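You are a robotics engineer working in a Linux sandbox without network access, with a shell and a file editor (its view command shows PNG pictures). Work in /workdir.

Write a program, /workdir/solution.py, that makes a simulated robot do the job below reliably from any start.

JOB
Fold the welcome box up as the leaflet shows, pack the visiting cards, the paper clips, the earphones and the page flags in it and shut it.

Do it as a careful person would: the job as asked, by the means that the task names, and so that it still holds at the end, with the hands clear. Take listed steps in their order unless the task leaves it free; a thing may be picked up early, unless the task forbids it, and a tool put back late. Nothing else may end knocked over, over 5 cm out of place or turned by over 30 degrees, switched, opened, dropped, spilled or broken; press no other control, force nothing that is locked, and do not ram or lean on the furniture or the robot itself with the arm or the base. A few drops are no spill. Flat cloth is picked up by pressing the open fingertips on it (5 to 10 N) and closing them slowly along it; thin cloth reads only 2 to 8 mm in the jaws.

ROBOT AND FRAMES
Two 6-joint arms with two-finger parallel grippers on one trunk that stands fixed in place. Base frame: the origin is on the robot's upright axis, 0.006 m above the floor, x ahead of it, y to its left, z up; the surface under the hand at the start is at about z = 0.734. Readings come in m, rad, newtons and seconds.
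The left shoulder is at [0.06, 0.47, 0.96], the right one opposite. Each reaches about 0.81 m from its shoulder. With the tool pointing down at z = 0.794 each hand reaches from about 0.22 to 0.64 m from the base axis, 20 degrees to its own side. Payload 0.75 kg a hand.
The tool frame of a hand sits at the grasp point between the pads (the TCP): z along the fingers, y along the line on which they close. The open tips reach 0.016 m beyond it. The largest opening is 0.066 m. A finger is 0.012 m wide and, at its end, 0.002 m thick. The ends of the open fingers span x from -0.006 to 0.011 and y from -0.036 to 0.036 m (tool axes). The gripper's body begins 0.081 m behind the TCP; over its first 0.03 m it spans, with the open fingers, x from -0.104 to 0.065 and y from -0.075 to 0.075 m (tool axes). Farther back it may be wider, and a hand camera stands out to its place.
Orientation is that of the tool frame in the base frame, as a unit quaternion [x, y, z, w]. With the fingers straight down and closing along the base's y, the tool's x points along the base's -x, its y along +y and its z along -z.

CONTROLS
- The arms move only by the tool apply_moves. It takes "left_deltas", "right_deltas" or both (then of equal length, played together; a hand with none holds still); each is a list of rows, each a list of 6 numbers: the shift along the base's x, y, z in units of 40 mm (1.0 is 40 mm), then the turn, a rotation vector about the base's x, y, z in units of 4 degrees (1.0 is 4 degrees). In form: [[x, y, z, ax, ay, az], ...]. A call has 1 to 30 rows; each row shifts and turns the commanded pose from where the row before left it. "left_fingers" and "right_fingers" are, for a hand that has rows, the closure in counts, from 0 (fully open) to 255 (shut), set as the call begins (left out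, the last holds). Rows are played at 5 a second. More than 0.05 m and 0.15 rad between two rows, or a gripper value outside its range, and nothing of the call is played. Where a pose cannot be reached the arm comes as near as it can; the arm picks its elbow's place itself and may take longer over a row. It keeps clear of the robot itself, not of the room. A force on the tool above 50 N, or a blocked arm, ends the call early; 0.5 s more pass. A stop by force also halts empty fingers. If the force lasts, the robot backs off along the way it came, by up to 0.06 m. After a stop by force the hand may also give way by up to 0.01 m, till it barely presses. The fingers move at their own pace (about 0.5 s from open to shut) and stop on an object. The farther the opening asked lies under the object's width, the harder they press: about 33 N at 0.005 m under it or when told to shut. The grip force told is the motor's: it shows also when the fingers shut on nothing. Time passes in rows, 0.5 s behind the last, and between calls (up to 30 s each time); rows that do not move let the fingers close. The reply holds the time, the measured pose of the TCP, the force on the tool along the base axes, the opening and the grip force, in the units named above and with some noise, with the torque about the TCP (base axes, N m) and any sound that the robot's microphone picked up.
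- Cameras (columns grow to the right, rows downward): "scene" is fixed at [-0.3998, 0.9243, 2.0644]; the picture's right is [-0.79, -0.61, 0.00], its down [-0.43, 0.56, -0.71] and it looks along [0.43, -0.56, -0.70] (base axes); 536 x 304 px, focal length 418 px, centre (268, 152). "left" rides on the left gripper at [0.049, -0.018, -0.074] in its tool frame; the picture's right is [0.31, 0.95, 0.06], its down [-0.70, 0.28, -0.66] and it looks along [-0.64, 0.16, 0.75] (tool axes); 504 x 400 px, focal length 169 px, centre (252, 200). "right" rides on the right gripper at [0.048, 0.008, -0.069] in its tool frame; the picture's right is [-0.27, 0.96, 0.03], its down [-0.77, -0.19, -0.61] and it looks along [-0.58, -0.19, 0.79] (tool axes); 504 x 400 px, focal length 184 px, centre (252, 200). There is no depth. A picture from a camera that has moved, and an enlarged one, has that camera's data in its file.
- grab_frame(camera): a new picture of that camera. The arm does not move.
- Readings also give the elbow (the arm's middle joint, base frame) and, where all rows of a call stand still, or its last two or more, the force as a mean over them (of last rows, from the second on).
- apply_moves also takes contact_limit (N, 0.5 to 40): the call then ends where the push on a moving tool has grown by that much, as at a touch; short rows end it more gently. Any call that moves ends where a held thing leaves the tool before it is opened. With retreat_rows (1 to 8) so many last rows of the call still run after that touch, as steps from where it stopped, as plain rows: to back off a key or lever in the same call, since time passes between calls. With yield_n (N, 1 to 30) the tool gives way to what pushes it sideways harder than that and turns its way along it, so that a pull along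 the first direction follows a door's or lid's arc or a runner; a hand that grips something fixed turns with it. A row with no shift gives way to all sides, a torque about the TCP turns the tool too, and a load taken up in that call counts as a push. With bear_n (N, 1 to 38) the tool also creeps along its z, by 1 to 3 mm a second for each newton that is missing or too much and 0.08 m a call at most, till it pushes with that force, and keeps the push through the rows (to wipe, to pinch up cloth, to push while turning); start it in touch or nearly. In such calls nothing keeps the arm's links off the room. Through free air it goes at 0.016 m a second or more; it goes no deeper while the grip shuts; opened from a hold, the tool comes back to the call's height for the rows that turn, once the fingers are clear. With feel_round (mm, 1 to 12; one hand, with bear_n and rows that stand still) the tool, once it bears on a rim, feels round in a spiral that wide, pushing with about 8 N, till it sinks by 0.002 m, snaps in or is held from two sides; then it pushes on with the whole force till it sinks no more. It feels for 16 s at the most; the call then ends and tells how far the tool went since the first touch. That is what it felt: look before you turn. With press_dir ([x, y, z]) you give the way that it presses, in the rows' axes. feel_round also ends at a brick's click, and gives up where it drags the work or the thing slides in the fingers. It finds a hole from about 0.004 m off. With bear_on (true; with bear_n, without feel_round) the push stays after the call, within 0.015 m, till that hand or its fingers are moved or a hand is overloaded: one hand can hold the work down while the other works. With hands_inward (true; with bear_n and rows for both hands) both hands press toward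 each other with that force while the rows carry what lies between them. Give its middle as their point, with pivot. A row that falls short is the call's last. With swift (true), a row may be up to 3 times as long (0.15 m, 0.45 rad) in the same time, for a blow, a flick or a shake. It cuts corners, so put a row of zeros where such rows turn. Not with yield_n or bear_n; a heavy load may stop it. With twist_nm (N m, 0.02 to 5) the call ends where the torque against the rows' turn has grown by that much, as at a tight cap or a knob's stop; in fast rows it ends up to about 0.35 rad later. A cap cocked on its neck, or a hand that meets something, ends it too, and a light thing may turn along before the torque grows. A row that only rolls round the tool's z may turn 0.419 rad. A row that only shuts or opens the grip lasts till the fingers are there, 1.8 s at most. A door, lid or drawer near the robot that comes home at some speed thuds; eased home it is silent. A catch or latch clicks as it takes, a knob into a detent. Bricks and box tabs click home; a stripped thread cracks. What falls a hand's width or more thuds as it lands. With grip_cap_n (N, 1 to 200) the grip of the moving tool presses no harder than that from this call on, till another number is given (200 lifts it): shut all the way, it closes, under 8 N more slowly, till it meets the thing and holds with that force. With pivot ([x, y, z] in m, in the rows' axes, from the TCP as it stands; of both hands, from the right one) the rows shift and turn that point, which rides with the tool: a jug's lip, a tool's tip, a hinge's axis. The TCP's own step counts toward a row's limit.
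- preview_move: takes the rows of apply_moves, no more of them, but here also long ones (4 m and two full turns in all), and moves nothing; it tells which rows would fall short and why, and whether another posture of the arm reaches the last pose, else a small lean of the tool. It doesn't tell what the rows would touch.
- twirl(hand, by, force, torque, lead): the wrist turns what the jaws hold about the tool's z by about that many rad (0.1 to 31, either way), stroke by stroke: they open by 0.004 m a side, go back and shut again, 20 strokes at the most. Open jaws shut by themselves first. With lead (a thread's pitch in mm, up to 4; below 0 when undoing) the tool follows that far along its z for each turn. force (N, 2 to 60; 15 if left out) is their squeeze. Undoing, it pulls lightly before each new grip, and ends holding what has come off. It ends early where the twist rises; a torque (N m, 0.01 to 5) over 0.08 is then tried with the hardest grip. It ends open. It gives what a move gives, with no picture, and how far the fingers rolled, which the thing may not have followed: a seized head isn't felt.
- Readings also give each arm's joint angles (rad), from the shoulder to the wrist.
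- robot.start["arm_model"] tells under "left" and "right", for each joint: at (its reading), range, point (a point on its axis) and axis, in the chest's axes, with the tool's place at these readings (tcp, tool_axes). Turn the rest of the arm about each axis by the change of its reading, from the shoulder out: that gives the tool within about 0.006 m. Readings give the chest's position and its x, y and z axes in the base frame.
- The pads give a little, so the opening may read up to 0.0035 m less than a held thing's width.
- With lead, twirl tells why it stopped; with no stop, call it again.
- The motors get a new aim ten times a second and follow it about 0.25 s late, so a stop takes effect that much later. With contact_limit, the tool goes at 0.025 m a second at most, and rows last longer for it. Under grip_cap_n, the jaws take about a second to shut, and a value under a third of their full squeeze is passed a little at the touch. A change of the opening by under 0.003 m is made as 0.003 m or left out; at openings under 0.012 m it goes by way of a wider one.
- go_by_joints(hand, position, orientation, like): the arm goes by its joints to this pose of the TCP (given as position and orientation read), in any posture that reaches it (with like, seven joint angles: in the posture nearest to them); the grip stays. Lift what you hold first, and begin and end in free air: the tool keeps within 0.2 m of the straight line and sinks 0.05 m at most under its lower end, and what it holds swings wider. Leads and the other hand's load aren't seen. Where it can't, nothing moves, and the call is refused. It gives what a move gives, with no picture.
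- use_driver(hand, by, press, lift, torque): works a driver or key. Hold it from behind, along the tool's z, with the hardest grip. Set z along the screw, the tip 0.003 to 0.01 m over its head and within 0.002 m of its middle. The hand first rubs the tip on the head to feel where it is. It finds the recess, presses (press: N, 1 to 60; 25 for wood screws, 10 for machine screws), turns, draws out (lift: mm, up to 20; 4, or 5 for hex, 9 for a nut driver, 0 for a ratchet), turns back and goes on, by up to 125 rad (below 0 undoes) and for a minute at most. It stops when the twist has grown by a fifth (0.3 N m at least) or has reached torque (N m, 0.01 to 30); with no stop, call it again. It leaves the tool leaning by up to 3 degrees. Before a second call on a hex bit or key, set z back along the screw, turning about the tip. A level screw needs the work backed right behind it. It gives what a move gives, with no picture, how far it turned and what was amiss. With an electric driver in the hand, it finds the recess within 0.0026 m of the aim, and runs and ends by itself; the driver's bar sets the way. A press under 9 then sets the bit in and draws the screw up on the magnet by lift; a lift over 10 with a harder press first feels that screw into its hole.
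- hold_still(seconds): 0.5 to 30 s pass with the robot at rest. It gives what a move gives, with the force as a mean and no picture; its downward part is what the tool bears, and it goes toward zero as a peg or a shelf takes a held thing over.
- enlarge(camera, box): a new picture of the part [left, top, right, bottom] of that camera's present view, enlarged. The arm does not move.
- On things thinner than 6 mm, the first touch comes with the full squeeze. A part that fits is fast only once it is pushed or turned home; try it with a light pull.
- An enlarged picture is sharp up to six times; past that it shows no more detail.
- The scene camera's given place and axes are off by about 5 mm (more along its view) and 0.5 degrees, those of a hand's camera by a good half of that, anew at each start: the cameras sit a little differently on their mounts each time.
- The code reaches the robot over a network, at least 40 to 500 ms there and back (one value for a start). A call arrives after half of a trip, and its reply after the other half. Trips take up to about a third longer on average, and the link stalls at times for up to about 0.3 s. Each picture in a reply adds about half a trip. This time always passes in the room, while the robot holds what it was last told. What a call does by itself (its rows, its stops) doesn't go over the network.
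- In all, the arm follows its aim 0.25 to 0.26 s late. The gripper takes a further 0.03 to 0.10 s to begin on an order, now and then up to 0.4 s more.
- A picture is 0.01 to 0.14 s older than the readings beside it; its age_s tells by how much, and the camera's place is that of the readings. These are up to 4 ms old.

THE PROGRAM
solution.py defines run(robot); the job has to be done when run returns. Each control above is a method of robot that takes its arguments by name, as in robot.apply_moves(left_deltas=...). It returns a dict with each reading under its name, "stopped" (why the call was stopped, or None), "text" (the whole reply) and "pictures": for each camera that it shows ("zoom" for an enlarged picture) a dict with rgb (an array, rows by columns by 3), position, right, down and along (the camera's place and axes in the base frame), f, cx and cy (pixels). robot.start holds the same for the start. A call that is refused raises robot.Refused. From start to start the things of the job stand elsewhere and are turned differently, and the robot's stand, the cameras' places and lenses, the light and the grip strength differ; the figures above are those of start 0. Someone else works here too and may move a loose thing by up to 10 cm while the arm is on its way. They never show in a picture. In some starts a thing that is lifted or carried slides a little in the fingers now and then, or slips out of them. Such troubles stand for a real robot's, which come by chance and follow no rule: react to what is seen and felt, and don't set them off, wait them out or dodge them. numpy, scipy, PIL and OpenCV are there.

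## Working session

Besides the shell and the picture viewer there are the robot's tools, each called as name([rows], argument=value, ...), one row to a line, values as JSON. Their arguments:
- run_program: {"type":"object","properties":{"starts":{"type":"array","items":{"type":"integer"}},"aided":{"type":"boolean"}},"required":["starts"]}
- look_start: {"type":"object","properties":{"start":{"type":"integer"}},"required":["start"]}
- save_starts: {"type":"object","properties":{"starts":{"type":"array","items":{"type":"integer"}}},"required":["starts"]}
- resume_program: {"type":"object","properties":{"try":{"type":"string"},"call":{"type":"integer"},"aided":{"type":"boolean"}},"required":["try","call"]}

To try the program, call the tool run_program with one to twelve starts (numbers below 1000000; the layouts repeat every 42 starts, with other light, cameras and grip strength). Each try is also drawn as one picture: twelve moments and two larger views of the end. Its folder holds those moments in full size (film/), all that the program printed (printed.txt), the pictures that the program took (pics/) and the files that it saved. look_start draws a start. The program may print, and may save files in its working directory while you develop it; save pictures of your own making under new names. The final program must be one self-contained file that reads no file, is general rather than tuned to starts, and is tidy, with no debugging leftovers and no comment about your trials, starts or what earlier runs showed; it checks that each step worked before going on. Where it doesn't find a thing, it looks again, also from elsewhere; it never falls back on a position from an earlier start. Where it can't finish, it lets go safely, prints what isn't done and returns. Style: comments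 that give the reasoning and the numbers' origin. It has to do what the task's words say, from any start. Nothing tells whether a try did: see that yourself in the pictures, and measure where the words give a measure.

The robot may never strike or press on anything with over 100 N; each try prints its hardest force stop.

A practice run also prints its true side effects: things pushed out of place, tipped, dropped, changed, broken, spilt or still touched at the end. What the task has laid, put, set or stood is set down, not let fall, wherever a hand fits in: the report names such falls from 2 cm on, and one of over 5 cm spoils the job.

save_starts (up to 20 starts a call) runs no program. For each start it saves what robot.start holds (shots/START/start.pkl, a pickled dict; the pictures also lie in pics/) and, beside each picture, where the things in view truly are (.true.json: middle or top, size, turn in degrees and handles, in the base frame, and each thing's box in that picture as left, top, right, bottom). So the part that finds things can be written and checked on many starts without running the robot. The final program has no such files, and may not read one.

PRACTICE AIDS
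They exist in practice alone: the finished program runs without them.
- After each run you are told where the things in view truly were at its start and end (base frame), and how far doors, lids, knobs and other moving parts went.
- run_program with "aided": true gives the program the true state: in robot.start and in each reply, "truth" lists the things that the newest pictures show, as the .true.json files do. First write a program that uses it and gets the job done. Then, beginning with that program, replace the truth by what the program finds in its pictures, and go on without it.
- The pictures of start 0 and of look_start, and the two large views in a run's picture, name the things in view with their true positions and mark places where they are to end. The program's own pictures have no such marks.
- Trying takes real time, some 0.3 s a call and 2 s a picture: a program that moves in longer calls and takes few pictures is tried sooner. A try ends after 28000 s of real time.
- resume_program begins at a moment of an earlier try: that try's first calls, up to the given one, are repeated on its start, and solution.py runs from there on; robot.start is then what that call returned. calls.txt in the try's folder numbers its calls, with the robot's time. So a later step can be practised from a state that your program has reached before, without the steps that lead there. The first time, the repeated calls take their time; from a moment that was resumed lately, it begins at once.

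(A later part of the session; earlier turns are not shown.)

```bash
cd /workdir && sed -n 345,690p src/d_fold.py
```

```text
                    self.rig.frame = self.rig.frame.moved(0, arm.where()[1] + 78.4)
                    return
        raise Trouble('the tabs did not get over their slots')

    def tabs_are_in(self):
        return self.rig.sounds.count('click') >= 2

    def bear_on_wall(self, newtons):
        """The back hand presses on the inner wall's top with the middle of its fingertips' 12 mm edge, square to that edge."""
        arm, axes, ridge = self.back, RIDGE_HAND, RIDGE

        def seated():
            return norm((arm.where() - ridge)[1:]) < 5

        for _ in range(5):
            if not seated():
                arm.nudge(ZERO, max(72 - arm.where()[2], 0) * EZ, force=ZERO)
                arm.go(axes, ridge + 20 * EZ, ridge + 12 * EZ, step=8)
                arm.settle(1.2)
                arm.go(axes, ridge - 6 * EZ, step=3)       # so far out, the tip trails its aim by that much
            arm.press(-newtons * bearing(-18))
            if seated():
                return
        raise Trouble('the fingertips keep sliding off the front wall')

    def press_tabs(self):
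        """The pinch takes the tabs half a mm past their slots; as it opens, they spring back and are pressed in."""
        self.let_go(self.back, 0)
        way = [RIDGE + (-10, 106, 46), RIDGE + (-10, 46, 30), RIDGE + 20 * EZ]
        self.back.swing(RIDGE_HAND, way[0], opening=0)
        self.back.go(RIDGE_HAND, *way, step=15)
        # Too light a push lets the tabs pass over their slots, and too hard a one holds them fast on the base.
        for newtons in (18, 24, 14, 28, 22, 32):
            self.bear_on_wall(newtons)
            if not self.tabs_are_in():
                self.front.nudge(*[ZERO] * 5, opening=0, grip_cap_n=15)
            self.front.nudge(*[ZERO] * 5, force=ZERO, opening=15, grip_cap_n=200)
            if self.tabs_are_in():
                break
        self.bear_on_wall(36)
        self.rig.wait(10)
        self.back.go(RIDGE_HAND, self.back.aim().point, *way[::-1], step=15)

    def lock_front_wall(self):
        self.front.swing(tool(180, 0, -14), (0, -200, 170))
        self.inspect(self.back, *BACK_EARS)
        self.fold_ears()
        if self.rig.holder:
            self.let_go(self.front, 150)
        self.pin_ears()
        resting = {name: self.angles[name] for name in SIDE_WALLS}
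        self.angles.update(dict.fromkeys(SIDE_WALLS, 90))
        self.inspect(self.front)
        self.angles.update(resting)
        self.front.swing(tool(180, 0, -40), (ROLL_X, -195, 110), opening=0)
        self.angles.update(dict.fromkeys(FRONT_WALLS, 45))       # as they would rest if let go
        self.rig.sounds.clear()
        try:
            self.roll_inner_wall()
            self.pinch_walls()
            self.angles.update(dict.fromkeys(FRONT_WALLS + SIDE_WALLS + [('front ear', -1), ('front ear', 1)], 90))
            self.press_tabs()
        finally:
            self.release_wall(WIDE)     # a wall that springs out would wedge itself between narrower fingers
        if not self.tabs_are_in():
            raise Trouble('the tabs have not clicked into their slots')
        self.eyes.park(self.back)
        self.inspect(self.front, y=60)

    # ---------------------------------------------------------------- leaflet 6 and 7: back wall, wings and flap

    def grip_wall(self, y):
        """The front hand takes the tray by its double wall and slides it to `y` from the work place."""
        arm, axes = self.front, tool(180, -8)
        arm.swing(axes, WALL_GRIP + 95 * EZ, opening=36)
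        arm.nudge(-50 * EZ)
        arm.settle()
        arm.go(axes, WALL_GRIP, step=10)
        arm.nudge(*[ZERO] * 4, opening=3)
        if not 6 < arm.opening < 12:      # the wall is 9.5 mm thick
            raise Trouble('the hand missed the front wall')
        self.rig.frame = self.home.moved(0, y)
        arm.go(axes, WALL_GRIP, step=10)

    def release_wall(self, opening=36):
        self.rig.holder = None
        self.front.nudge(ZERO, ZERO, force=ZERO, opening=opening)
        self.front.nudge(100 * EZ)

    def tuck_ears(self):
        """Bends the back ears fully in: the back wall jams under any that stands out."""
        arm = self.back
        self.grip_wall(LID_WORK_Y)
        self.inspect(arm, *BACK_EARS)
        for side in (1, -1):
            def station(angle, height=28):
                return side * (88 - 46 * sin(angle)), 78 + 46 * cos(angle), height

            axes, self.angles['back ear', side] = tool(90, 0, 32 + 4 * side), self.angles['back ear', side] - 4
            for over in until(lambda: self.angles['back ear', side] > 82, (140, 146, 150), 'an ear would not stay in'):
                arm.swing(axes, station(35, 110), opening=0)
                arm.go(axes, station(35))
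                arm.settle()
                arm.go(axes, *map(station, (55, 75, 90, 105, 120, 130, over)), step=6)
                self.rig.wait(12)
                arm.go(axes, *map(station, (110, 80, 55)), station(55, 110), step=12)
                self.angles['back ear', side] = 90
                self.inspect(arm, ('back ear', side))

    def lift_lid(self):
        """The front hand rocks the gripped tray forward, so that the other gets its fingers under the lid."""
        arm, axes, edge = self.back, tool(180, 0, 70), -83.0 * EY

        def rocked(tilt):
            return Aim(edge + turn(EX, tilt) @ (WALL_GRIP - edge), turn(EX, tilt) @ tool(180, -8))

        arm.swing(axes, (0, 350, 150), opening=0)
        arm.go(axes, (0, 345, 95))
        self.front.follow([rocked(tilt) for tilt in (10, 20, 28)], 5)
        arm.go(axes, (0, 330, 62), (0, 258, 62), step=12)
        self.front.follow([rocked(tilt) for tilt in (20, 10, 0)], 5)
        self.release_wall()

    def get_behind_lid(self):
        """From under the lid's end, lifts the lid so steeply that the hand's rail passes behind it."""
        upper = 2, 30, 16
        self.back.go(tool(180, 0, 70), (0, 205, 100), step=8)
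        self.back.go(tool(180, 0, 70), (0, 175, 100), step=8)
        self.back.go(tool(180, 0, 70), (0, 160, 120), (0, 135, 85), tip=upper, step=6, opening=60)
        self.back.go(tool(180, 0, 60), (0, 130, 70), tip=upper, step=6)

    def raise_back_wall(self, gripped=False):
        arm, axes, wall, tip = self.back, tool(180, 0, 41), BACK_WALL, (2, 1, 16)
        for push in until(lambda: self.angles['back wall'] > 25, (13, 17, 21), 'the back wall would not come up'):
            if not gripped:
                self.grip_wall(LID_WORK_Y)
            gripped = False
            self.lift_lid()
            self.hold(self.front, -18, 26, flipped=True)
            self.get_behind_lid()
            arm.follow([Aim((0, 138, 28), tool(180, 0, 46), tip), Aim((0, 138, 6), axes, tip)], 6, opening=0)
            arm.settle()
            arm.go(axes, (0, 138, 2), tip=tip)
            # Of the two creases in a row, the one that gives first takes the whole bend. If that was the
            # lid's, the wall still lies flat and has to be pried up by its edge.
            arm.go(axes, (0, 120, 2), tip=tip, step=2)
            if arm.where()[1] > 127:
                arm.press(-push * wall.out)
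                arm.give_way([wall.out])
                felt = wall._replace(hinge=arm.where() - wall.length * wall.out)
                sweep(arm, felt, axes, tip, [(angle, wall.length, push * (1 - angle / 150), 5) for angle in (10, 25, 40, 55, 70)], 4)
            sweep(arm, wall, axes, tip, [(60, 42, 0, 1), (83, 38, 0, 4)], 4)
            self.rig.wait(8)
            sweep(arm, wall, tool(180, 0, 55), tip, [(70, 52, 0, 0), (35, 65, 0, 0), (25, 260, 0, 0)], 15)
            self.let_go(self.front, 0)
            self.angles.update({'back wall': 45, 'lid': 10})
            self.inspect(self.front, ['back wall', 'lid'], y=30)

    def fold_back_wall(self):
        self.tuck_ears()
        self.raise_back_wall(gripped=True)

    def lay_lid(self):
        """Lays the creased back wall and the lid down again: only on the table can the lid's panels be creased."""
        arm, axes = self.back, tool(90, 0, 8)
        self.hold(self.front, -18, 26, flipped=True)
        arm.swing(axes, (-112, 290, 210), opening=0)
        arm.go(axes, (-112, 100, 210), (-105, 100, 160), (-100, 150, 155), (-95, 190, 130), (-60, 220, 100), (0, 165, 65), (0, 112, 45), step=15)
        sweep(arm, BACK_WALL, axes, TIPS, [(angle, 43, 0, -4) for angle in (45, 30, 15, 5)], 4)
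        arm.press(-10 * EZ)
        self.rig.wait(10)
        arm.go(axes, (0, 135, 20), (0, 250, 120), step=15)
        self.angles.update({'back wall': 0, 'lid': 0})
        self.inspect(arm, y=350)

    def fold_lid_panels(self):
        arm = self.back
        if self.angles['back wall'] + self.angles['lid'] > 10:
            self.lay_lid()
        # Wings that rest square pass inside the side walls; the flap has to rest at about 70 degrees,
        # because it is its spring against the front wall that keeps the lid shut.
        panels = [(Leaf(('wing', side), np.array([82.0 * side, 248, 0]), side * EX, 41.3), tool(270, 10 * side, 18 + 6 * side), 151, 80)
                  for side in (1, -1)] + [(Leaf('flap', 283.5 * EY, EY, 42), tool(180, 0, 14), 118, 58)]

        def unfolded():
            return [(leaf, axes, over, least) for leaf, axes, over, least in panels if self.angles[leaf.name] < least]

        for more in until(lambda: not unfolded(), (0, 5, 9, 9), 'a panel of the lid would not stay up'):
            for wing, axes, *_ in panels[:2]:
                if self.angles[wing.name] < 9 + more:
                    self.hold(self.front, 186, 38, 0, flipped=True, x=-25 * wing.out[0])
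                    self.inspect(arm, y=350)
                    self.pry(arm, wing._replace(hinge=wing.hinge - 52 * EY), axes, 9 + more, y=350)      # in line with that hold
            self.hold(self.front, 156, 30, flipped=True)
            self.inspect(arm, y=310)
            for leaf, axes, over, least in unfolded():
                self.pry(arm, leaf, axes, 9 + more, y=310)
                self.fold(arm, leaf, axes, over + more * (self.angles[leaf.name] > least - 15), y=310)
        self.let_go(self.front, 0)

    def stand_lid_up(self):
        self.raise_back_wall()
        self.eyes.park(self.back)
        self.grip_wall(0)
        self.release_wall()
        self.inspect(self.front, ['back wall', 'lid'], y=60)

    # ---------------------------------------------------------------- packing

    def pack(self):
        packer = self.packer
        packer.slots = packer.slots or packer.arrange()
        for _ in until(lambda: packer.take_stock(self.inspect(self.front, y=30)), range(14), 'not all four packs lie in the box'):
            in_the_way = [slot for slot in packer.slots[:2] if packer.empty[0].end < 0 and slot not in packer.pushed]
            if in_the_way:
                packer.push_back(self.front, in_the_way[0])
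            else:
                packer.put_in(packer.empty[0])

    # ---------------------------------------------------------------- leaflet 8: shutting

    def tip_lid(self, *angles):
        """The lower finger holds the back wall upright while the upper one tips the lid forward."""
        lower = np.array([0, 83.0, 38.0])
        for angle in angles:
            span = LID_HINGE + turn(EX, angle) @ [0, CARD / 2, 48] - lower
            axes = tool(180, 0, np.degrees(np.arctan2(span[2], -span[1])))
            self.back.go(axes, lower, tip=(2, norm(span) / 2, 16), force=(0, -7, -3), step=4, opening=norm(span))

    def brace(self):
        """Sets the front hand against the front wall, so that the other cannot push the box away."""
        arm = self.front
        arm.swing(FLAP_HAND, (0, -135, 100), FOREMOST, opening=WIDE)
        arm.go(FLAP_HAND, (0, -125, 40), (0, -95, 30), tip=FOREMOST)
        arm.settle()
        arm.go(FLAP_HAND, (0, -83.5, 30), tip=FOREMOST, step=3)
        self.keep_holding(arm)

    def sight_lid(self, flap):
        """The front hand backs off and looks at the lid from the front; gives its angle from upright."""
        self.front.go(FLAP_HAND, (0, -125, self.front.where()[2]), (0, -135, 100), tip=FOREMOST, step=8)
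        view, trials = self.eyes.view(self.front), np.arange(50.0, 92.0)
        # The lid is seen against the dark arm behind it, so what is dark has to count against the silhouette.
        card = view.card() - 0.4
        rims = (folded({**self.angles, 'back wall': 89, 'lid': angle + 1, 'flap': flap}, RIM_MARKS) for angle in trials)
        return trials[np.argmax([(card * silhouette(view, self.rig.frame.to_base(rim))).sum() for rim in rims])]

    def tuck_flap(self, angle):
        """With the lid tipped to `angle`, pushes the flap in and leads it down behind the front wall."""
        back, front = self.back, self.front
        self.tip_lid(30, 42, 54, angle)
        self.rig.holder = None
        back.press((0, -1, -3))
        front.nudge(-15 * EY, force=ZERO, step=2)
        lid = self.sight_lid(self.angles['flap'])
        if lid > 72:        # any lower, the flap's edge does not clear the wall
            return False
        # Pushed straight toward the lid's hinge, the flap bends and the lid stays where it is.
        line = unit(153 * bearing(lid) + 22 * bearing(lid + self.angles['flap']))
        front.go(FLAP_HAND, LID_HINGE + 185 * line, tip=FOREMOST)
        front.settle()
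        front.go(FLAP_HAND, LID_HINGE + 147 * line, tip=FOREMOST, step=4)
        held = back.aim()
        self.rig.follow({front: [Aim(point, FLAP_HAND, FOREMOST, np.array([0, 2, -2])) for point in ((0, -65, 77), (0, -68, 64))],
                         back: [held._replace(axes=turn(EX, part * (81 - lid)) @ held.axes) for part in (0.5, 1)]}, 3, {back: 54})
        front.nudge(-25 * EY, force=ZERO, step=8)
        # From 75 degrees on, the flap's edge is below the wall's top; 3 more allow for the error of the sighting.
        return self.sight_lid(94) >= 78

    def shut(self):
        back, front = self.back, self.front

        def is_shut():
            return self.angles['back wall'] > 80 and self.angles['back wall'] + self.angles['lid'] > 173

        for _ in until(is_shut, range(3), 'the lid would not stay shut'):
            self.brace()
            back.swing(tool(180, 0, 70), (0, 320, 150), opening=0)
            back.go(tool(180, 0, 70), (0, 310, 75), (0, 250, 70), step=12)
            self.get_behind_lid()
            back.go(tool(180, 0, 60), (0, 125, 38), tip=(2, 30, 16), step=6)
            back.settle()
            for angle in (60, 56, 62, 52):
                if self.tuck_flap(angle):
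                    front.go(FLAP_HAND, (0, -85, 115), (0, -53, 110), tip=FOREMOST, step=15)
                    front.go(FLAP_HAND, (0, -53, 58), tip=FOREMOST, step=3)
                    front.insist([EZ], 10)
                    self.rig.wait(20)
                    break
                self.brace()
            self.rig.holder = None
            back.nudge(ZERO, 20 * EY + 20 * EZ, 230 * EY + 70 * EZ, force=ZERO, step=8)
            self.let_go(front)
            self.eyes.park(back)
            self.rig.wait(20)       # the flap holds the lid by friction alone, so give it time to creep
            self.angles.update({'back wall': 88, 'lid': 90})
            self.inspect(front, ['back wall', 'lid'], y=60)

    # ---------------------------------------------------------------- the whole job

    def stand_clear(self):
        """Both hands ease off, set down what they hold, rise and go aside; the upper one goes first."""
        self.rig.holder, left = None, sorted(self.rig.arms, key=lambda arm: -arm.where()[2])
        for _ in range(2):      # one hand may have been in the other's way
            for arm in left[:]:
                try:
                    arm.aim_here()
                    if arm.laden:
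                        arm.touch(reach=arm.where()[2])
                    arm.release(arm.opening + 12)
                    arm.nudge(max(130 - arm.where()[2], 0) * EZ, step=10)
                    self.eyes.park(arm)
                    arm.settle(4)
                    left.remove(arm)
                except Trouble as trouble:
                    print('While standing clear:', trouble)

    def attempt(self, step):
        for again in range(3):
            try:
                if again and self.front:
                    self.inspect(self.front, y=60)
                step()
                return True
            except Trouble as trouble:
                print('Trouble:', trouble)
                self.stand_clear()
        return False

    def do(self):
        steps = [('find the blank', self.look), ('make room for it', self.make_room), ('slide it to the work place', self.drag),
                 ('fold the sides up', self.fold_sides), ('fold the ears in', self.fold_ears),
                 ('fold the front wall up', self.raise_front_wall), ('lock its tabs', self.lock_front_wall), ('fold the back wall up', self.fold_back_wall),
                 ("fold the lid's wings and flap", self.fold_lid_panels), ('stand the lid up', self.stand_lid_up),
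                 ('pack the four things', self.pack), ('shut the lid', self.shut)]
        while steps and self.attempt(steps[0][1]):
            steps.pop(0)
        self.stand_clear()
        print('Not done: ' + '; '.join(name for name, _ in steps) if steps else 'The box is folded, packed and shut.')
```

```bash
cd /workdir && cat src/c_eyes.py; cat dev/harness.py; cat dev/e1.py; cat mk.sh l.sh st.sh
```

```text
# ======================================================================== looking about

# Where the box is folded: from here both hands reach every panel with the leans that they need.
WORK_X = 406.0
# Poses for calibration, (heading, lean_x, lean_y) and place, for the arm on the +y side of the work place.
# They span the postures of the job, because what is left of the error grows with the distance from them.
SIGHTS = [((180, 0, 14), (0, 150, 160)), ((180, 0, 45), (0, 80, 110)), ((135, -15, 15), (0, 0, 170)),
          ((90, 10, 36), (70, 55, 110)), ((90, -10, 10), (-70, 55, 110)), ((90, 0, 55), (0, 60, 120)),
          ((180, 10, 0), (-20, 110, 150)), ((270, 10, 24), (60, 130, 110)), ((270, -10, 12), (-70, 130, 110)),
          ((270, 0, 40), (0, 0, 100))]
# How large the errors of the readings run, in the order of Arm.zero, give, shift and seat (the task
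# gives some mm and 2 to 6 degrees in all; the forearm and the wrist have most of it).
ERRORS = np.array([12, 6, 8, 40, 20, 40] + [0, 0.5, 0.5, 5, 5, 0] + [3000] * 3 + [3000] * 3 + [4] * 3) / 1000
# How far a box on the table may be off in shift (mm) and turn (rad).
LEVEL = [8, 8, 0.5, 0.002, 0.002, 0.05]


class Eyes:
    def __init__(self, rig):
        self.rig, self.angles = rig, defaultdict(float)
        pictures = rig.robot.start['pictures']
        self.white = {name: white_of(picture) for name, picture in pictures.items()}

    def view(self, arm=None):
        name = arm.name if arm else 'scene'
        return View(self.rig.robot.grab_frame(camera=name)['pictures'][name], self.white[name], arm)

    def visit(self, arm, lean, point):
        """Goes to a pose that is given for the arm on the +y side of the work place."""
        arm.swing(tool(*lean), point, frame=Frame([WORK_X, 0, self.rig.frame.origin[2]], 0, arm.side), opening=WIDE)

    def park(self, arm):
        self.visit(arm, (180, 0, 0), (-20, 400, 220))

    def find_blank(self):
        views = [self.view(arm) for arm in (None, *self.rig.arms)]
        frame, _ = locate_box(views, Frame([WORK_X, 0, 740]), {}, (150, 250, 180), 12000)
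        # The blank is symmetric, so one with its lid toward -y is the mirror image of one with it toward +y.
        hand = 1 if cos(frame.yaw) > 0 else -1
        self.rig.frame = Frame(frame.origin, (frame.yaw + 90) % 180 - 90, hand)

    def calibrate(self):
        """Finds the errors of both arms' readings, with the flat blank as the target."""
        views = []
        for arm in self.rig.arms:
            self.park(arm)
        for arm in self.rig.arms:
            for lean, point in SIGHTS:
                self.visit(arm, lean, point)
                views.append(self.view(arm))
            self.park(arm)
        self.fit_errors(views)

    def fit_errors(self, views):
        rig, rough, sightings = self.rig, self.rig.frame, []
        for view in views:
            frame, _ = locate_box([view], rough, {}, (50, 50, 10), 1000)
            fit = fit_box([view], frame, {}, (20, 20, 20, 0.1, 0.1, 0.1), reaches=(25, 16, 12, 8, 5, 3, 2))
            if fit.points > 60 and fit.share > 0.6:
                # The arm itself stands within about 0.6 mm and 2 mrad of its model.
                lever = np.eye(6)
                lever[:3, 3:] = np.cross(np.eye(3), fit.shift - frame.from_base(view.place)).T
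                scatter = fit.covariance + lever @ np.diag([0.6] * 3 + [0.002] * 3) ** 2 @ lever.T
                sightings.append((view, (frame.to_base(fit.shift) - view.place) @ view.axes,
                                  view.axes.T @ frame.axes @ spin(fit.swing), np.linalg.cholesky(np.linalg.inv(scatter)).T))

        def misses(x):
            for arm, errors in zip(rig.arms, x[4:].reshape(2, -1) * ERRORS):
                arm.zero, arm.give, arm.shift, arm.seat = np.split(errors, [6, 12, 15])
                arm.aim_here()
            rig.frame = frame = Frame(rough.origin + x[:3], rough.yaw + x[3], rough.hand)
            found = []
            for view, origin, axes, weights in sightings:
                view.correct()
                found.append(weights @ np.append(frame.from_base(view.place + view.axes @ origin), spin_of(frame.axes.T @ view.axes @ axes)))
            return np.concatenate([*found, x[4:]])

        x = np.ones(4 + 2 * len(ERRORS))
        for tolerance in (30, 8, 2):      # a look that has fitted the wrong edges counts for less and less
            x = optimize.least_squares(misses, x, loss='cauchy', f_scale=tolerance, max_nfev=10).x
        # All misses count in standard deviations. They get large if the blank was moved between the looks.
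        scatter = np.sqrt((misses(x)[:6 * len(sightings)].reshape(-1, 6) ** 2).mean(1))
        if (scatter < 2.5).sum() < 0.75 * len(views) or abs(x[4:]).max() > 5:
            misses(0 * x)
            raise Trouble('the looks at the blank do not agree')

    def track(self, views, loose=()):
        """Finds where the box has got to, allowing for some play in the `loose` creases; tells whether it is seen."""
        found = []
        for span in (None, (25, 25, 8), (130, 130, 45)):
            frame = locate_box(views, self.rig.frame, self.angles, span)[0] if span else self.rig.frame
            fit = fit_box(views, frame, self.angles, LEVEL + [15] * len(loose), loose)
            found.append((fit, frame.moved(*fit.shift[:2], np.degrees(fit.swing[2]))))
        fit, frame = max(found, key=lambda pair: pair[0].points)
        seen = fit.points >= 50 and fit.share >= 0.6
        if seen:
            self.rig.frame = frame
        return seen

    def glance(self, arm):
        """Checks the box's place past a pack in the hand, which hides too much of it for a wider search."""
        fit = fit_box([self.view(arm)], self.rig.frame, self.angles, LEVEL + [15], ['back wall'])
        if fit.points < 12 or fit.share < 0.7:
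            raise Trouble('the box is no longer where it was')
        if np.trace(fit.covariance[:2, :2]) < 1:      # else only edges of one direction are in view
            self.rig.frame = self.rig.frame.moved(*fit.shift[:2], np.degrees(fit.swing[2]))

    def measure(self, views, names):
        """Finds how far one crease, or two in a row, are bent.

        The cut edges show also a panel that stands over the box, but other edges can mimic them.
        So the silhouette decides between what they say, what is expected and a crease that has stayed flat.
        """
        frame, options = self.rig.frame, []
        for guess in (*scan_creases(views, frame, self.angles, names), {name: self.angles[name] for name in names}, dict.fromkeys(names, 5.0)):
            angles = {**self.angles, **guess}
            if angles[names[0]] < 60 or 'lid' in names:       # the silhouette shows these angles more finely
                angles = fit_box(views, frame, angles, LEVEL + [8] * len(names), names, (8, 5, 3, 2)).angles
            options.append(angles)
        # A later option has to be better by more than the area's noise, about 0.3 %.
        self.angles.update(options[np.argmax([card_covered(views, frame, angles) * 0.997 ** rank for rank, angles in enumerate(options)])])

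# ---- dev harness
import pickle, sys
np.set_printoptions(precision=1, suppress=True, linewidth=200)
CAL = {16: dict(left=[-5.9, 4.0, -7.5, 23.8, -9.2, 23.7, -0.0, -6.0, -5.2, -2.9, -2.5, 0.1, -2.8, 2.0, -1.2, -0.1, 0.0, -2.8, -5.9], right=[-13.4, 1.5, -7.8, 46.3, -12.1, -42.3, 4.7, -0.4, -3.6, -0.8, -3.7, -0.1, -3.4, -4.0, -3.7, 0.0, -0.0, -4.9, -2.4], box=([0.3665, -0.0171, 0.7478], -2.35)),
 12: dict(left=[13.5, 0.9, -0.4, -47.7, 16.0, -32.5, 1.2, -2.1, 1.1, -3.9, -4.3, 0.6, 2.4, -2.4, -2.8, 0.1, -0.2, -3.3, -6.0], right=[5.3, 1.7, 1.4, -21.4, 4.4, 67.2, 1.1, 3.0, -2.5, -2.4, -2.5, 0.3, 1.4, 1.1, 0.2, 0.0, -0.3, -4.5, -4.0], box=([0.4034, -0.0115, 0.7418], -13.2))}
SHORT = {'left side': 'LS', 'right side': 'RS', 'left front ear': 'LF', 'right front ear': 'RF', 'left back ear': 'LB', 'right back ear': 'RB', 'front wall': 'FW', 'wall top': 'WT', 'inner wall': 'IW', 'back wall': 'BW', 'lid': 'LID', 'left lid wing': 'LW', 'right lid wing': 'RW', 'lid flap': 'FL'}
def _box(x0, x1, y0, y1, z0, z1, st=8):
    g = np.stack(np.meshgrid(*[np.linspace(a, b, int(abs(b - a) / st) + 2) for a, b in ((x0, x1), (y0, y1), (z0, z1))], indexing='ij'), -1)
    m = np.ones(g.shape[:3], bool); m[1:-1, 1:-1, 1:-1] = False
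    return g[m]
_BODY = np.vstack([_box(-18, 20, -75, 75, -98, -72), _box(38, 72, -30, 30, -105, -65), _box(-112, -36, -23, 23, -135, -95), _box(-36, 22, -35, 35, -200, -100)])
def _cloud(arm, o):
    P = Posture(arm.side, joint_angles(arm.side, arm.tcp, arm.axes)); T, R, pt = P.tcp, P.axes, P.joint_points; f = []
    for s in range(0, 89, 4):
        for y in (o + .1 * s, o + min(.47 * s, 17 + .3 * (s - 36), 25.5)):
            for x in np.linspace(max(-2 - .36 * s, -26), min(8 + .3 * s, 28), 4): f += [(x, y, 16 - s), (x, -y, 16 - s)]
    a = (pt[3] + (pt[2] - pt[3]) * np.linspace(0, 1, 20)[:, None])[:, None] + np.vstack([np.eye(3), -np.eye(3)]) * 30
    return T + np.array(f) @ R.T, np.vstack([T + _BODY @ R.T, a.reshape(-1, 3)])
import io
class _P(pickle.Pickler):
    def persistent_id(p, o): return 'spy' if type(o) is Spy else 'ZERO' if type(o) is View else o.__name__ if isinstance(o, type) and globals().get(o.__name__) is o else None
def freeze(o):
    b = io.BytesIO(); _P(b).dump(o); return b.getvalue()
class Spy:
    """wraps the robot: counts calls, logs, saves state"""
    def __init__(s, robot):
        s.robot = robot; s.start = robot.start; s.Refused = robot.Refused; s.n = 0; s.job = None; s.states = {}; s.th = {}; s.old = []; s.oldbox = ''
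        s.dry = type(robot).__name__ == 'Dry'; s.f = open('/dev/null' if s.dry else 'log.txt', 'w'); s.note(robot.start); s.r = robot.start; s.op = {}; s.pics = []
    def note(s, r):
        t = r.get('truth') or []
        if isinstance(t, dict): t = t['things']
        s.fresh = {x['name']: x for x in t}; s.th.update(s.fresh)
    def ang(s): return {b: s.th['welcome box ' + a]['now'] for a, b in SHORT.items() if 'welcome box ' + a in s.th}
    def frame(s):
        f = s.job.rig.frame; yaw = f.yaw
        if s.dry or 'welcome box' not in s.th: return f
        c = np.array(s.th['welcome box']['centre']) * 1000
        for n, sg, off in (('back wall', 0, (0, 81.5)), ('front wall', 180, (0, -81.6)), ('left side', 90, (-86.5, 0)), ('right side', -90, (86.5, 0))):
            if 'welcome box ' + n in s.fresh:
                t = s.fresh['welcome box ' + n]; a = t['axis']; yaw = np.degrees(np.arctan2(a[1], a[0])) - sg
                if 'welcome box' not in s.fresh: c = np.array(t['pivot']) * 1000 - turn(EZ, yaw) @ [*off, 0]
                yaw = (yaw + 90) % 180 - 90; break
        return Frame([c[0], c[1], f.origin[2]], yaw, f.hand)
    def changes(s):
        now = ['%s%.0f' % kv for kv in s.ang().items() if abs(kv[1]) > .5]; A = s.ang()
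        if A.get('IW', 0) > 55 and (s.job.rig.sounds.count('click') < 2 or 'click' in s.r.get('text', '')):
            c = np.cumsum([A['FW'], A['WT'], A['IW']]); now.append('tab%.1f,%.1f' % (-81.6 - cos(c) @ [49.3, 6.5, 49.9], 1.5 + sin(c) @ [49.3, 6.5, 49.9]))
        o = ' '.join(a for a in now if a not in s.old); s.old = now
        if 'welcome box' in s.th:
            f = s.frame(); g = s.job.rig.frame; v = ' box%.0f,%.0f,%.0f' % (*g.from_base(f.origin)[:2], (f.yaw - g.yaw) * g.hand) + (' tilt%d' % s.th['welcome box']['tilt'] if s.th['welcome box']['tilt'] else '')
            v = v.replace('-0', '0')
            if v != s.oldbox: o += v
            s.oldbox = v
        return o
    def __getattr__(s, name):
        def call(**k):
            r = getattr(s.robot, name)(**k); s.n += 1; s.note(r); s.k = k
            if name in ('grab_frame', 'enlarge'):
                s.f.write('%d %s %s %s\n' % (s.n, s.caller(), name, k['camera'])); s.pics.append(dict(n=s.n, caller=s.caller(), ang=s.ang(), th=dict(s.th), reply={**{a: b for a, b in r.items() if a not in ('truth', 'text')}, 'pictures': {c: {a: b for a, b in p.items() if a != 'rgb'} for c, p in r['pictures'].items()}}, job=None if s.dry else freeze(s.job)))
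            else: s.r = r
            return r
        return call
    def caller(s):
        f = sys._getframe(2); o = []
        while f and len(o) < 2:
            if type(f.f_locals.get('self')).__name__ not in ('Arm', 'Rig') and f.f_code.co_name not in ('_take', 'call', 'sweep', '<lambda>', 'g'): o.append(f.f_code.co_name)
            elif f.f_code.co_name in ('settle', 'touch', 'press', 'insist', 'give_way'): o.append(f.f_code.co_name)
            if f.f_code.co_name == 'run': break
            f = f.f_back
        return '.'.join(o[::-1])
    def close(s):
        s.states[s.n] = freeze(s.job); s.f.close()
        if not s.dry: pickle.dump((s.states, s.pics), open('state.pkl', 'wb'))
_take0, _set0, _follow0 = Rig.take, Arm.set_aim, Rig.follow
def _take(self, reply):
    s = self.robot
    if s.dry:
        for a in self.arms:
            P = Posture(a.side, a.q_aim); reply.update({a.name + '_position': P.tcp / 1000, a.name + '_orientation': Rotation.from_matrix(P.axes).as_quat(), a.name + '_joint angles': np.insert(a.q_aim, 2, 0), a.name + '_opening': max(s.op.get(a.name, 66), 8) / 1000})
    n = len(self.sounds); _take0(self, reply)
    if 'camera' in s.k: return
    arms = [a for a in self.arms if a.name + '_deltas' in s.k]; arms = [a for a in arms if a is not self.holder] or arms; o = ''
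    for a in arms: o += ' %s %.0f,%.0f,%.1f e%.0f,%.0f,%.0f' % (a.name[0].upper(), *a.where(), *(a.where() - a.aim().point)) + (' f%.0f,%.0f,%.0f' % tuple(a.aim().force) if a.force.any() else '') + ' F%.0f,%.0f,%.0f' % tuple(-np.array(reply[a.name + '_wrist_force']) @ self.frame.axes) + (' w%.1f' % a.opening if a.name + '_fingers' in s.k else '')
    s.f.write('%d %s%s %s %s%s\n' % (s.n, s.caller(), o.replace('-0,', '0,'), s.changes(), ' '.join(self.sounds[n:]), ' STOP ' + reply['stopped'][:70] if reply['stopped'] else ' '.join(l for l in reply['text'].splitlines() if not l.startswith(('left_', 'right_', 'chest', 'clock', 'heard', 'truth')) and 'joints allow' not in l)[:200])); s.f.flush()
def _set(self, point, axes, force):
    _set0(self, point, axes, force); s = self.rig.robot; q = self.q_aim
    if (q[2] < .35 or q[2] > 3.05 or q[4] < .25 or q[4] > 2.15 or abs(q[3]) > 3 or abs(q[5]) > 3 or q[1] > 1.18) and s.__dict__.get('w1') != s.n: s.w1 = s.n; print(s.n, 'UNREACH', s.caller(), self.name, self.aim().point.round(), q.round(2).tolist(), file=sys.stdout if s.dry else s.f)
    if s.dry:
        from scipy.spatial import cKDTree
        C = [_cloud(a, s.op.get(a.name, 66) / 2) for a in self.rig.arms]
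        if len(C) < 2: return
        d = cKDTree(np.vstack(C[0])).query(np.vstack(C[1]))[0].min(); z = min(c[1][:, 2].min() for c in C) - self.rig.frame.origin[2]
        pf = min(np.maximum(c[1][:, 0] - 185, c[1][:, 2] - 830).min() for c in C)
        if min(d, z + 5, pf) < 10 and s.__dict__.get('w2') != s.n: s.w2 = s.n; print('WARN', s.n, s.caller(), 'hands %d table %d platform %d' % (d, z, pf), *[a.aim().point.round().astype(int).tolist() for a in self.rig.arms])
def _follow(self, paths, step=30.0, openings=None, **k):
    for a, w in (openings or {}).items(): self.robot.op[a.name] = w
    _follow0(self, paths, step, openings, **k)
Rig.take, Arm.set_aim, Rig.follow = _take, _set, _follow
def _saving(f):
    def g(self, *a, **k):
        f(self, *a, **k); s = self.robot
        if not s.dry: s.states[s.n] = freeze(s.job)
    return g
Rig.play, Rig.wait = _saving(Rig.play), _saving(Rig.wait)
def say(job, tag):
    s = job.rig.robot; print(s.n, tag, 't%.0f' % s.r['clock'], ' '.join('%s%.0f' % kv for kv in s.ang().items() if abs(kv[1]) > .5))
def shot(job, size=350, at=(0, 0, 30)):
    s = job.rig.robot
    if 'sc' not in s.__dict__: s.sc = s.grab_frame(camera='scene')['pictures']['scene']
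    p = s.sc; d = job.rig.frame.to_base(at) / 1000 - p['position']; z = d @ p['along']; u, v = p['cx'] + p['f'] * (d @ p['right']) / z, p['cy'] + p['f'] * (d @ p['down']) / z; h = size / 2000 * p['f'] / z
    s.enlarge(camera='scene', box=[int(max(0, u - h * 1.76)), int(max(0, v - h)), int(min(536, u + h * 1.76)), int(min(304, v + h))])
def given(job, n):
    c = CAL[n]; job.rig.frame = Frame(np.array(c['box'][0]) * 1000, c['box'][1]); job.rig.frame = job.rig.robot.frame()
    for a in job.rig.arms:
        x = np.array(c[a.name]); a.zero = x[:6] / 1000; a.give = np.r_[0, x[15:], 0] / 1000; a.shift = x[12:15]; a.aim_here()
def run(robot):
    s = Spy(robot)
    if s.dry: Arm.touch = lambda self, direction=-EZ, reach=8: self.nudge(6 * unit(direction)) or True
    if s.dry: Job.drag = lambda self, within=0: setattr(self.rig, 'frame', self.home); Job.bear_on_wall = lambda self, n: self.back.go(RIDGE_HAND, RIDGE, force=-36 * bearing(-18))
    if s.dry:
        def take(self, name, goals):
            g = self.guesses[name][0]; cost, arm, axes, goal = self.plan(g, goals); print('WARN plan', name, arm.name, round(cost, 2), axes[:, 2].round(2), goal.origin, goal.yaw)
            arm.swing(axes, PAD_HEIGHT - 150 * axes[:, 2], PADS, g.frame, WIDE); arm.go(axes, PAD_HEIGHT, tip=PADS, frame=g.frame, opening=g.size[1]); return arm, axes, goal
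        Packer.take, Packer.survey, Packer.clear, Eyes.fit_errors = take, lambda *a: 0, lambda *a: 0, lambda *a: 0
    if s.dry and not STATE: Job.pack = lambda self: 0
    if STATE:
        class U(pickle.Unpickler):
            def persistent_load(u, n): return s if n == 'spy' else globals()[n]
        jobs = [(U(io.BytesIO(b)).load(), c) for b, c in STATE]
        job, CALL = jobs[0] if s.dry else min(jobs, key=lambda j: sum(norm(a.reading[0] - 1000 * np.array(robot.start[a.name + '_position'])) for a in j[0].rig.arms)); job.rig.robot = s
        if not hasattr(job, 'angles'): job.angles = job.eyes.angles = defaultdict(float, job.eyes.angles)
        for a in job.rig.arms: a.__dict__.setdefault('laden', False)
        job.__dict__.setdefault('foothold', job.rig.holder and job.rig.holder.where()); job.packer.__dict__.setdefault('fetched', {}); job.packer.__dict__.setdefault('pushed', set())
        if not s.dry:
            for a in job.rig.arms: a.read(robot.start)
    else: job = Job(Rig(s)); CALL = 0
    s.job = job; s.n = CALL
    if not s.dry: getattr(sys.stdout, 'reconfigure', dict)(line_buffering=True)
    try: experiment(job)
    except Exception as e:
        if s.dry: raise
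        import traceback; traceback.print_exc(file=s.f); print('CRASH', s.n, repr(e)[:150])
    finally: s.close()
def _track(job): job.rig.frame = job.rig.robot.frame()
Job.track = _track
_etrack, _emeasure = Eyes.track, Eyes.measure
def _et(self, *a, **k):
    s = self.rig.robot
    if s.dry: return True
    f = _etrack(self, *a, **k)
    g = s.frame(); h = self.rig.frame
    s.f.write('%d TRACK %s err %.0f,%.0f,%.1f at %.0f,%.0f,%.0f t%.0f\n' % (s.n, f, *(h.origin - g.origin)[:2], h.yaw - g.yaw, *h.origin[:2], h.yaw, s.r['clock'])); return f
def _em(self, views, names):
    s = self.rig.robot
    if s.dry: return
    _emeasure(self, views, names); h = self.rig.frame.hand
    s.f.write('%d MEASURE %s\n' % (s.n, ' '.join('%s=%.0f/%.0f' % (short(n, h), self.angles[n], s.ang().get(short(n, h), -99)) for n in names)))
Eyes.measure = _em
_insp = Job.inspect
def _in(self, *a, **k):
    v = _insp(self, *a, **k); s = self.rig.robot
    if not s.dry: s.states[s.n] = freeze(s.job)
    return v
Job.inspect = _in
def short(n, hand):
    if isinstance(n, str): return SHORT.get(n, 'FL')
    return SHORT[('right ' if n[1] * hand > 0 else 'left ') + n[0].replace('wing', 'lid wing')]
Eyes.track = _et
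_gl = Eyes.glance
def _eg(self, arm):
    s = self.rig.robot
    if s.dry: return
    _gl(self, arm); g = s.frame(); h = self.rig.frame
    s.f.write('%d TRACK glance err %.0f,%.0f,%.1f\n' % (s.n, *(h.origin - g.origin)[:2], h.yaw - g.yaw))
Eyes.glance = _eg
_fp = find_pack
def find_pack(views, name, frame, span):
    p = _fp(views, name, frame, span); s = views[0].arm.rig.robot
    if not s.dry and span[0] < 160 and name in s.th:
        t = s.th[name]; s.f.write('%d PACK %s %d/%d %.2f err %.0f,%.0f,%.0f size %.0f,%.0f\n' % (s.n, name[-5:], len(views), span[0], p.score, *(p.frame.origin[:2] - 1000 * np.array(t['centre'][:2])), (p.frame.yaw - t['yaw'] + 45) % 90 - 45, *(np.sort(p.size[:2]) - 1000 * np.sort(t['size'][:2]))))
    return p
def experiment(job):
    if job.home: job.look = job.make_room = lambda: 0
    job.do()
# usage: mk.sh start  |  mk.sh start run call [start run call ...]   builds solution.py from src + harness + dev/e1.py
python3 - "$@" <<'P'
import sys,pickle,glob
a=sys.argv[1:]
st=[(pickle.load(open('runs/%s_start%s/state.pkl'%(r,n),'rb'))[0][int(c)],int(c)) for n,r,c in zip(a[::3],a[1::3],a[2::3])]
open('solution.py','w').write(''.join(open(f).read() for f in sorted(glob.glob('src/*.py')))+'STATE=%r\n'%st+open('dev/harness.py').read()+open('dev/e1.py').read())
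P
python3 dev/dry.py $(($1 % 42)) 2>&1 | tail -n 14 | cut -c1-200
# usage: l.sh from to [run]   lines of the newest log (without settling and looking)
d=${3:+runs/$3/}; d=${d:-$(ls -d runs/*/ | tail -n 1)}; awk -v a=$1 -v b=$2 '$1>=a && $1<=b' ${d}log.txt | grep -v "settle\|grab_frame\|inspect L\|inspect R\|park.visit" | sed 's/experiment\.//; s/^\([0-9]*\) [a-z_]*\./\1 /; s/  */ /g' | cut -c1-170
# usage: st.sh RUNGLOB   one line a step
for d in runs/$1*/; do echo "== $d $(grep -v '^[a-z]* *[a-z]* \[(' $d/printed.txt | cut -c1-150 | tail -n 6)"; grep "MEASURE\|STOP\|click\|TRACK False" $d/log.txt | sed 's/ MEASURE /:/; s/^\([0-9]*\) .*STOP \(.\{0,28\}\).*/\1:STOP(\2)/; s/^\([0-9]*\) [a-z_.]* [^c]*\(click.*\)/\1:\2/' | tr '\n' ' '; echo; done
```

```bash
cd /workdir && grep -n -B2 -A14 "Traceback" runs/077_start11/log.txt | head -50 | cut -c1-200; echo ------; grep -n -i "cannot reach\|PACK\|PLAN\|take" runs/077_start18/log.txt | tail -30 | cut -c1-200
```

```text
722-654 take.grasp L 193,275,9.8 e-1,1,-2 F-8,3,-4 w48.2  
723-654 UNREACH move.carry left [194. 273. 194.] [0.36, 0.99, 0.33, -0.0, 1.81, -1.62]
724:Traceback (most recent call last):
725-  File "solution.py", line 1706, in carry
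726-    legs.pop(0)()
727-    ~~~~~~~~~~~^^
728-  File "solution.py", line 1702, in <lambda>
729-    legs = [lambda: arm.follow([lifted], 10), lambda: arm.swing(over[0].axes, over[0].point, PADS), lambda: arm.follow(over, 15),
730-                    ~~~~~~~~~~^^^^^^^^^^^^^^
731-  File "solution.py", line 227, in follow
732-    self.rig.follow({self: aims}, step, {} if opening is None else {self: opening}, **options)
733-    ~~~~~~~~~~~~~~~^^^^^^^^^^^^^^^^^^^^^^^^^^^^^^^^^^^^^^^^^^^^^^^^^^^^^^^^^^^^^^^^^^^^^^^^^^^
734-  File "solution.py", line 1923, in _follow
735-    _follow0(self, paths, step, openings, **k)
736-    ~~~~~~~~^^^^^^^^^^^^^^^^^^^^^^^^^^^^^^^^^^
737-  File "solution.py", line 391, in follow
738-    aim_at(part)
--
750-During handling of the above exception, another exception occurred:
751-
752:Traceback (most recent call last):
753-  File "solution.py", line 1965, in run
754-    try: experiment(job)
755-         ~~~~~~~~~~^^^^^
756-  File "solution.py", line 2010, in experiment
757-    job.do()
758-    ~~~~~~^^
759-  File "solution.py", line 1583, in do
760-    while steps and self.attempt(steps[0][1]):
761-                    ~~~~~~~~~~~~^^^^^^^^^^^^^
762-  File "solution.py", line 1570, in attempt
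763-    step()
764-    ~~~~^^
765-  File "solution.py", line 1465, in pack
766-    packer.put_in(packer.empty[0])
------
743:675 take.grasp L 170,350,10.8 e-2,0,-1 F5,-3,-1 w52.8  
744:676 take.grasp L 170,350,10.8 e-2,0,-1 F5,-2,-3 w52.8  
767:696 PACK cards 1/65 0.92 err -0,0,-0 size 2,-1
769:698 move.take L 164,176,159.4 e0,0,5 F11,-9,2 w65.8  
772:700 PACK flags 1/20 0.88 err -1,3,-1 size 1,1
775:702 PACK flags 1/20 0.90 err -1,4,-0 size 1,1
776:703 take.grasp L 198,208,44.0 e1,1,4 F8,-6,-1 w65.8  
781:708 take.grasp L 198,208,14.1 e1,0,2 F12,-7,-2  
782:709 take.grasp L 199,207,14.4 e2,0,2 F11,-8,-1 w57.4  
783:710 take.grasp L 199,207,14.4 e2,0,2 F11,-6,-2 w57.4  
807:730 PACK cards 1/65 0.92 err -1,-0,-0 size 1,-1
808:730 PACK flags 1/65 0.01 err -238,-163,43 size 1,-8
809:730 PACK flags 1/65 0.00 err -229,-164,-44 size 0,-3
811:732 move.take L 163,175,156.7 e0,-1,2 F11,-9,2 w66.1  
814:734 PACK flags 1/20 0.87 err -1,3,-0 size 1,1
817:736 PACK flags 1/20 0.91 err -1,3,0 size 1,1
818:737 take.grasp L 200,207,42.1 e1,-1,2 F10,-6,-2 w66.1  
823:742 take.grasp L 200,206,13.4 e1,-1,1 F-1,0,-2  
824:743 take.grasp L 199,208,13.5 e1,0,2 F7,-4,-3 w57.1  
825:744 take.grasp L 199,208,13.5 e1,0,2 F7,-4,-3 w57.1  
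849:764 PACK cards 1/65 0.92 err 0,0,-1 size 2,-1
850:764 PACK flags 1/65 0.01 err -239,-165,-42 size 0,-10
851:764 PACK flags 1/65 0.00 err -229,-185,-44 size -1,3
853:766 move.take L 164,175,155.7 e-1,0,1 F10,-10,2 w66.1  
856:768 PACK flags 1/20 0.87 err -1,3,0 size 0,1
859:770 PACK flags 1/20 0.90 err -1,3,-0 size 1,0
860:771 take.grasp L 202,206,44.6 e2,-2,5 F2,-1,-2 w66.1  
863:774 take.grasp L 201,207,15.2 e2,-1,3 F-2,1,-1  
864:775 take.grasp L 201,208,11.8 e1,0,-0 F-7,7,-4 w57.1  
865:776 take.grasp L 201,208,11.8 e1,0,-0 F-8,6,-5 w57.1  
```

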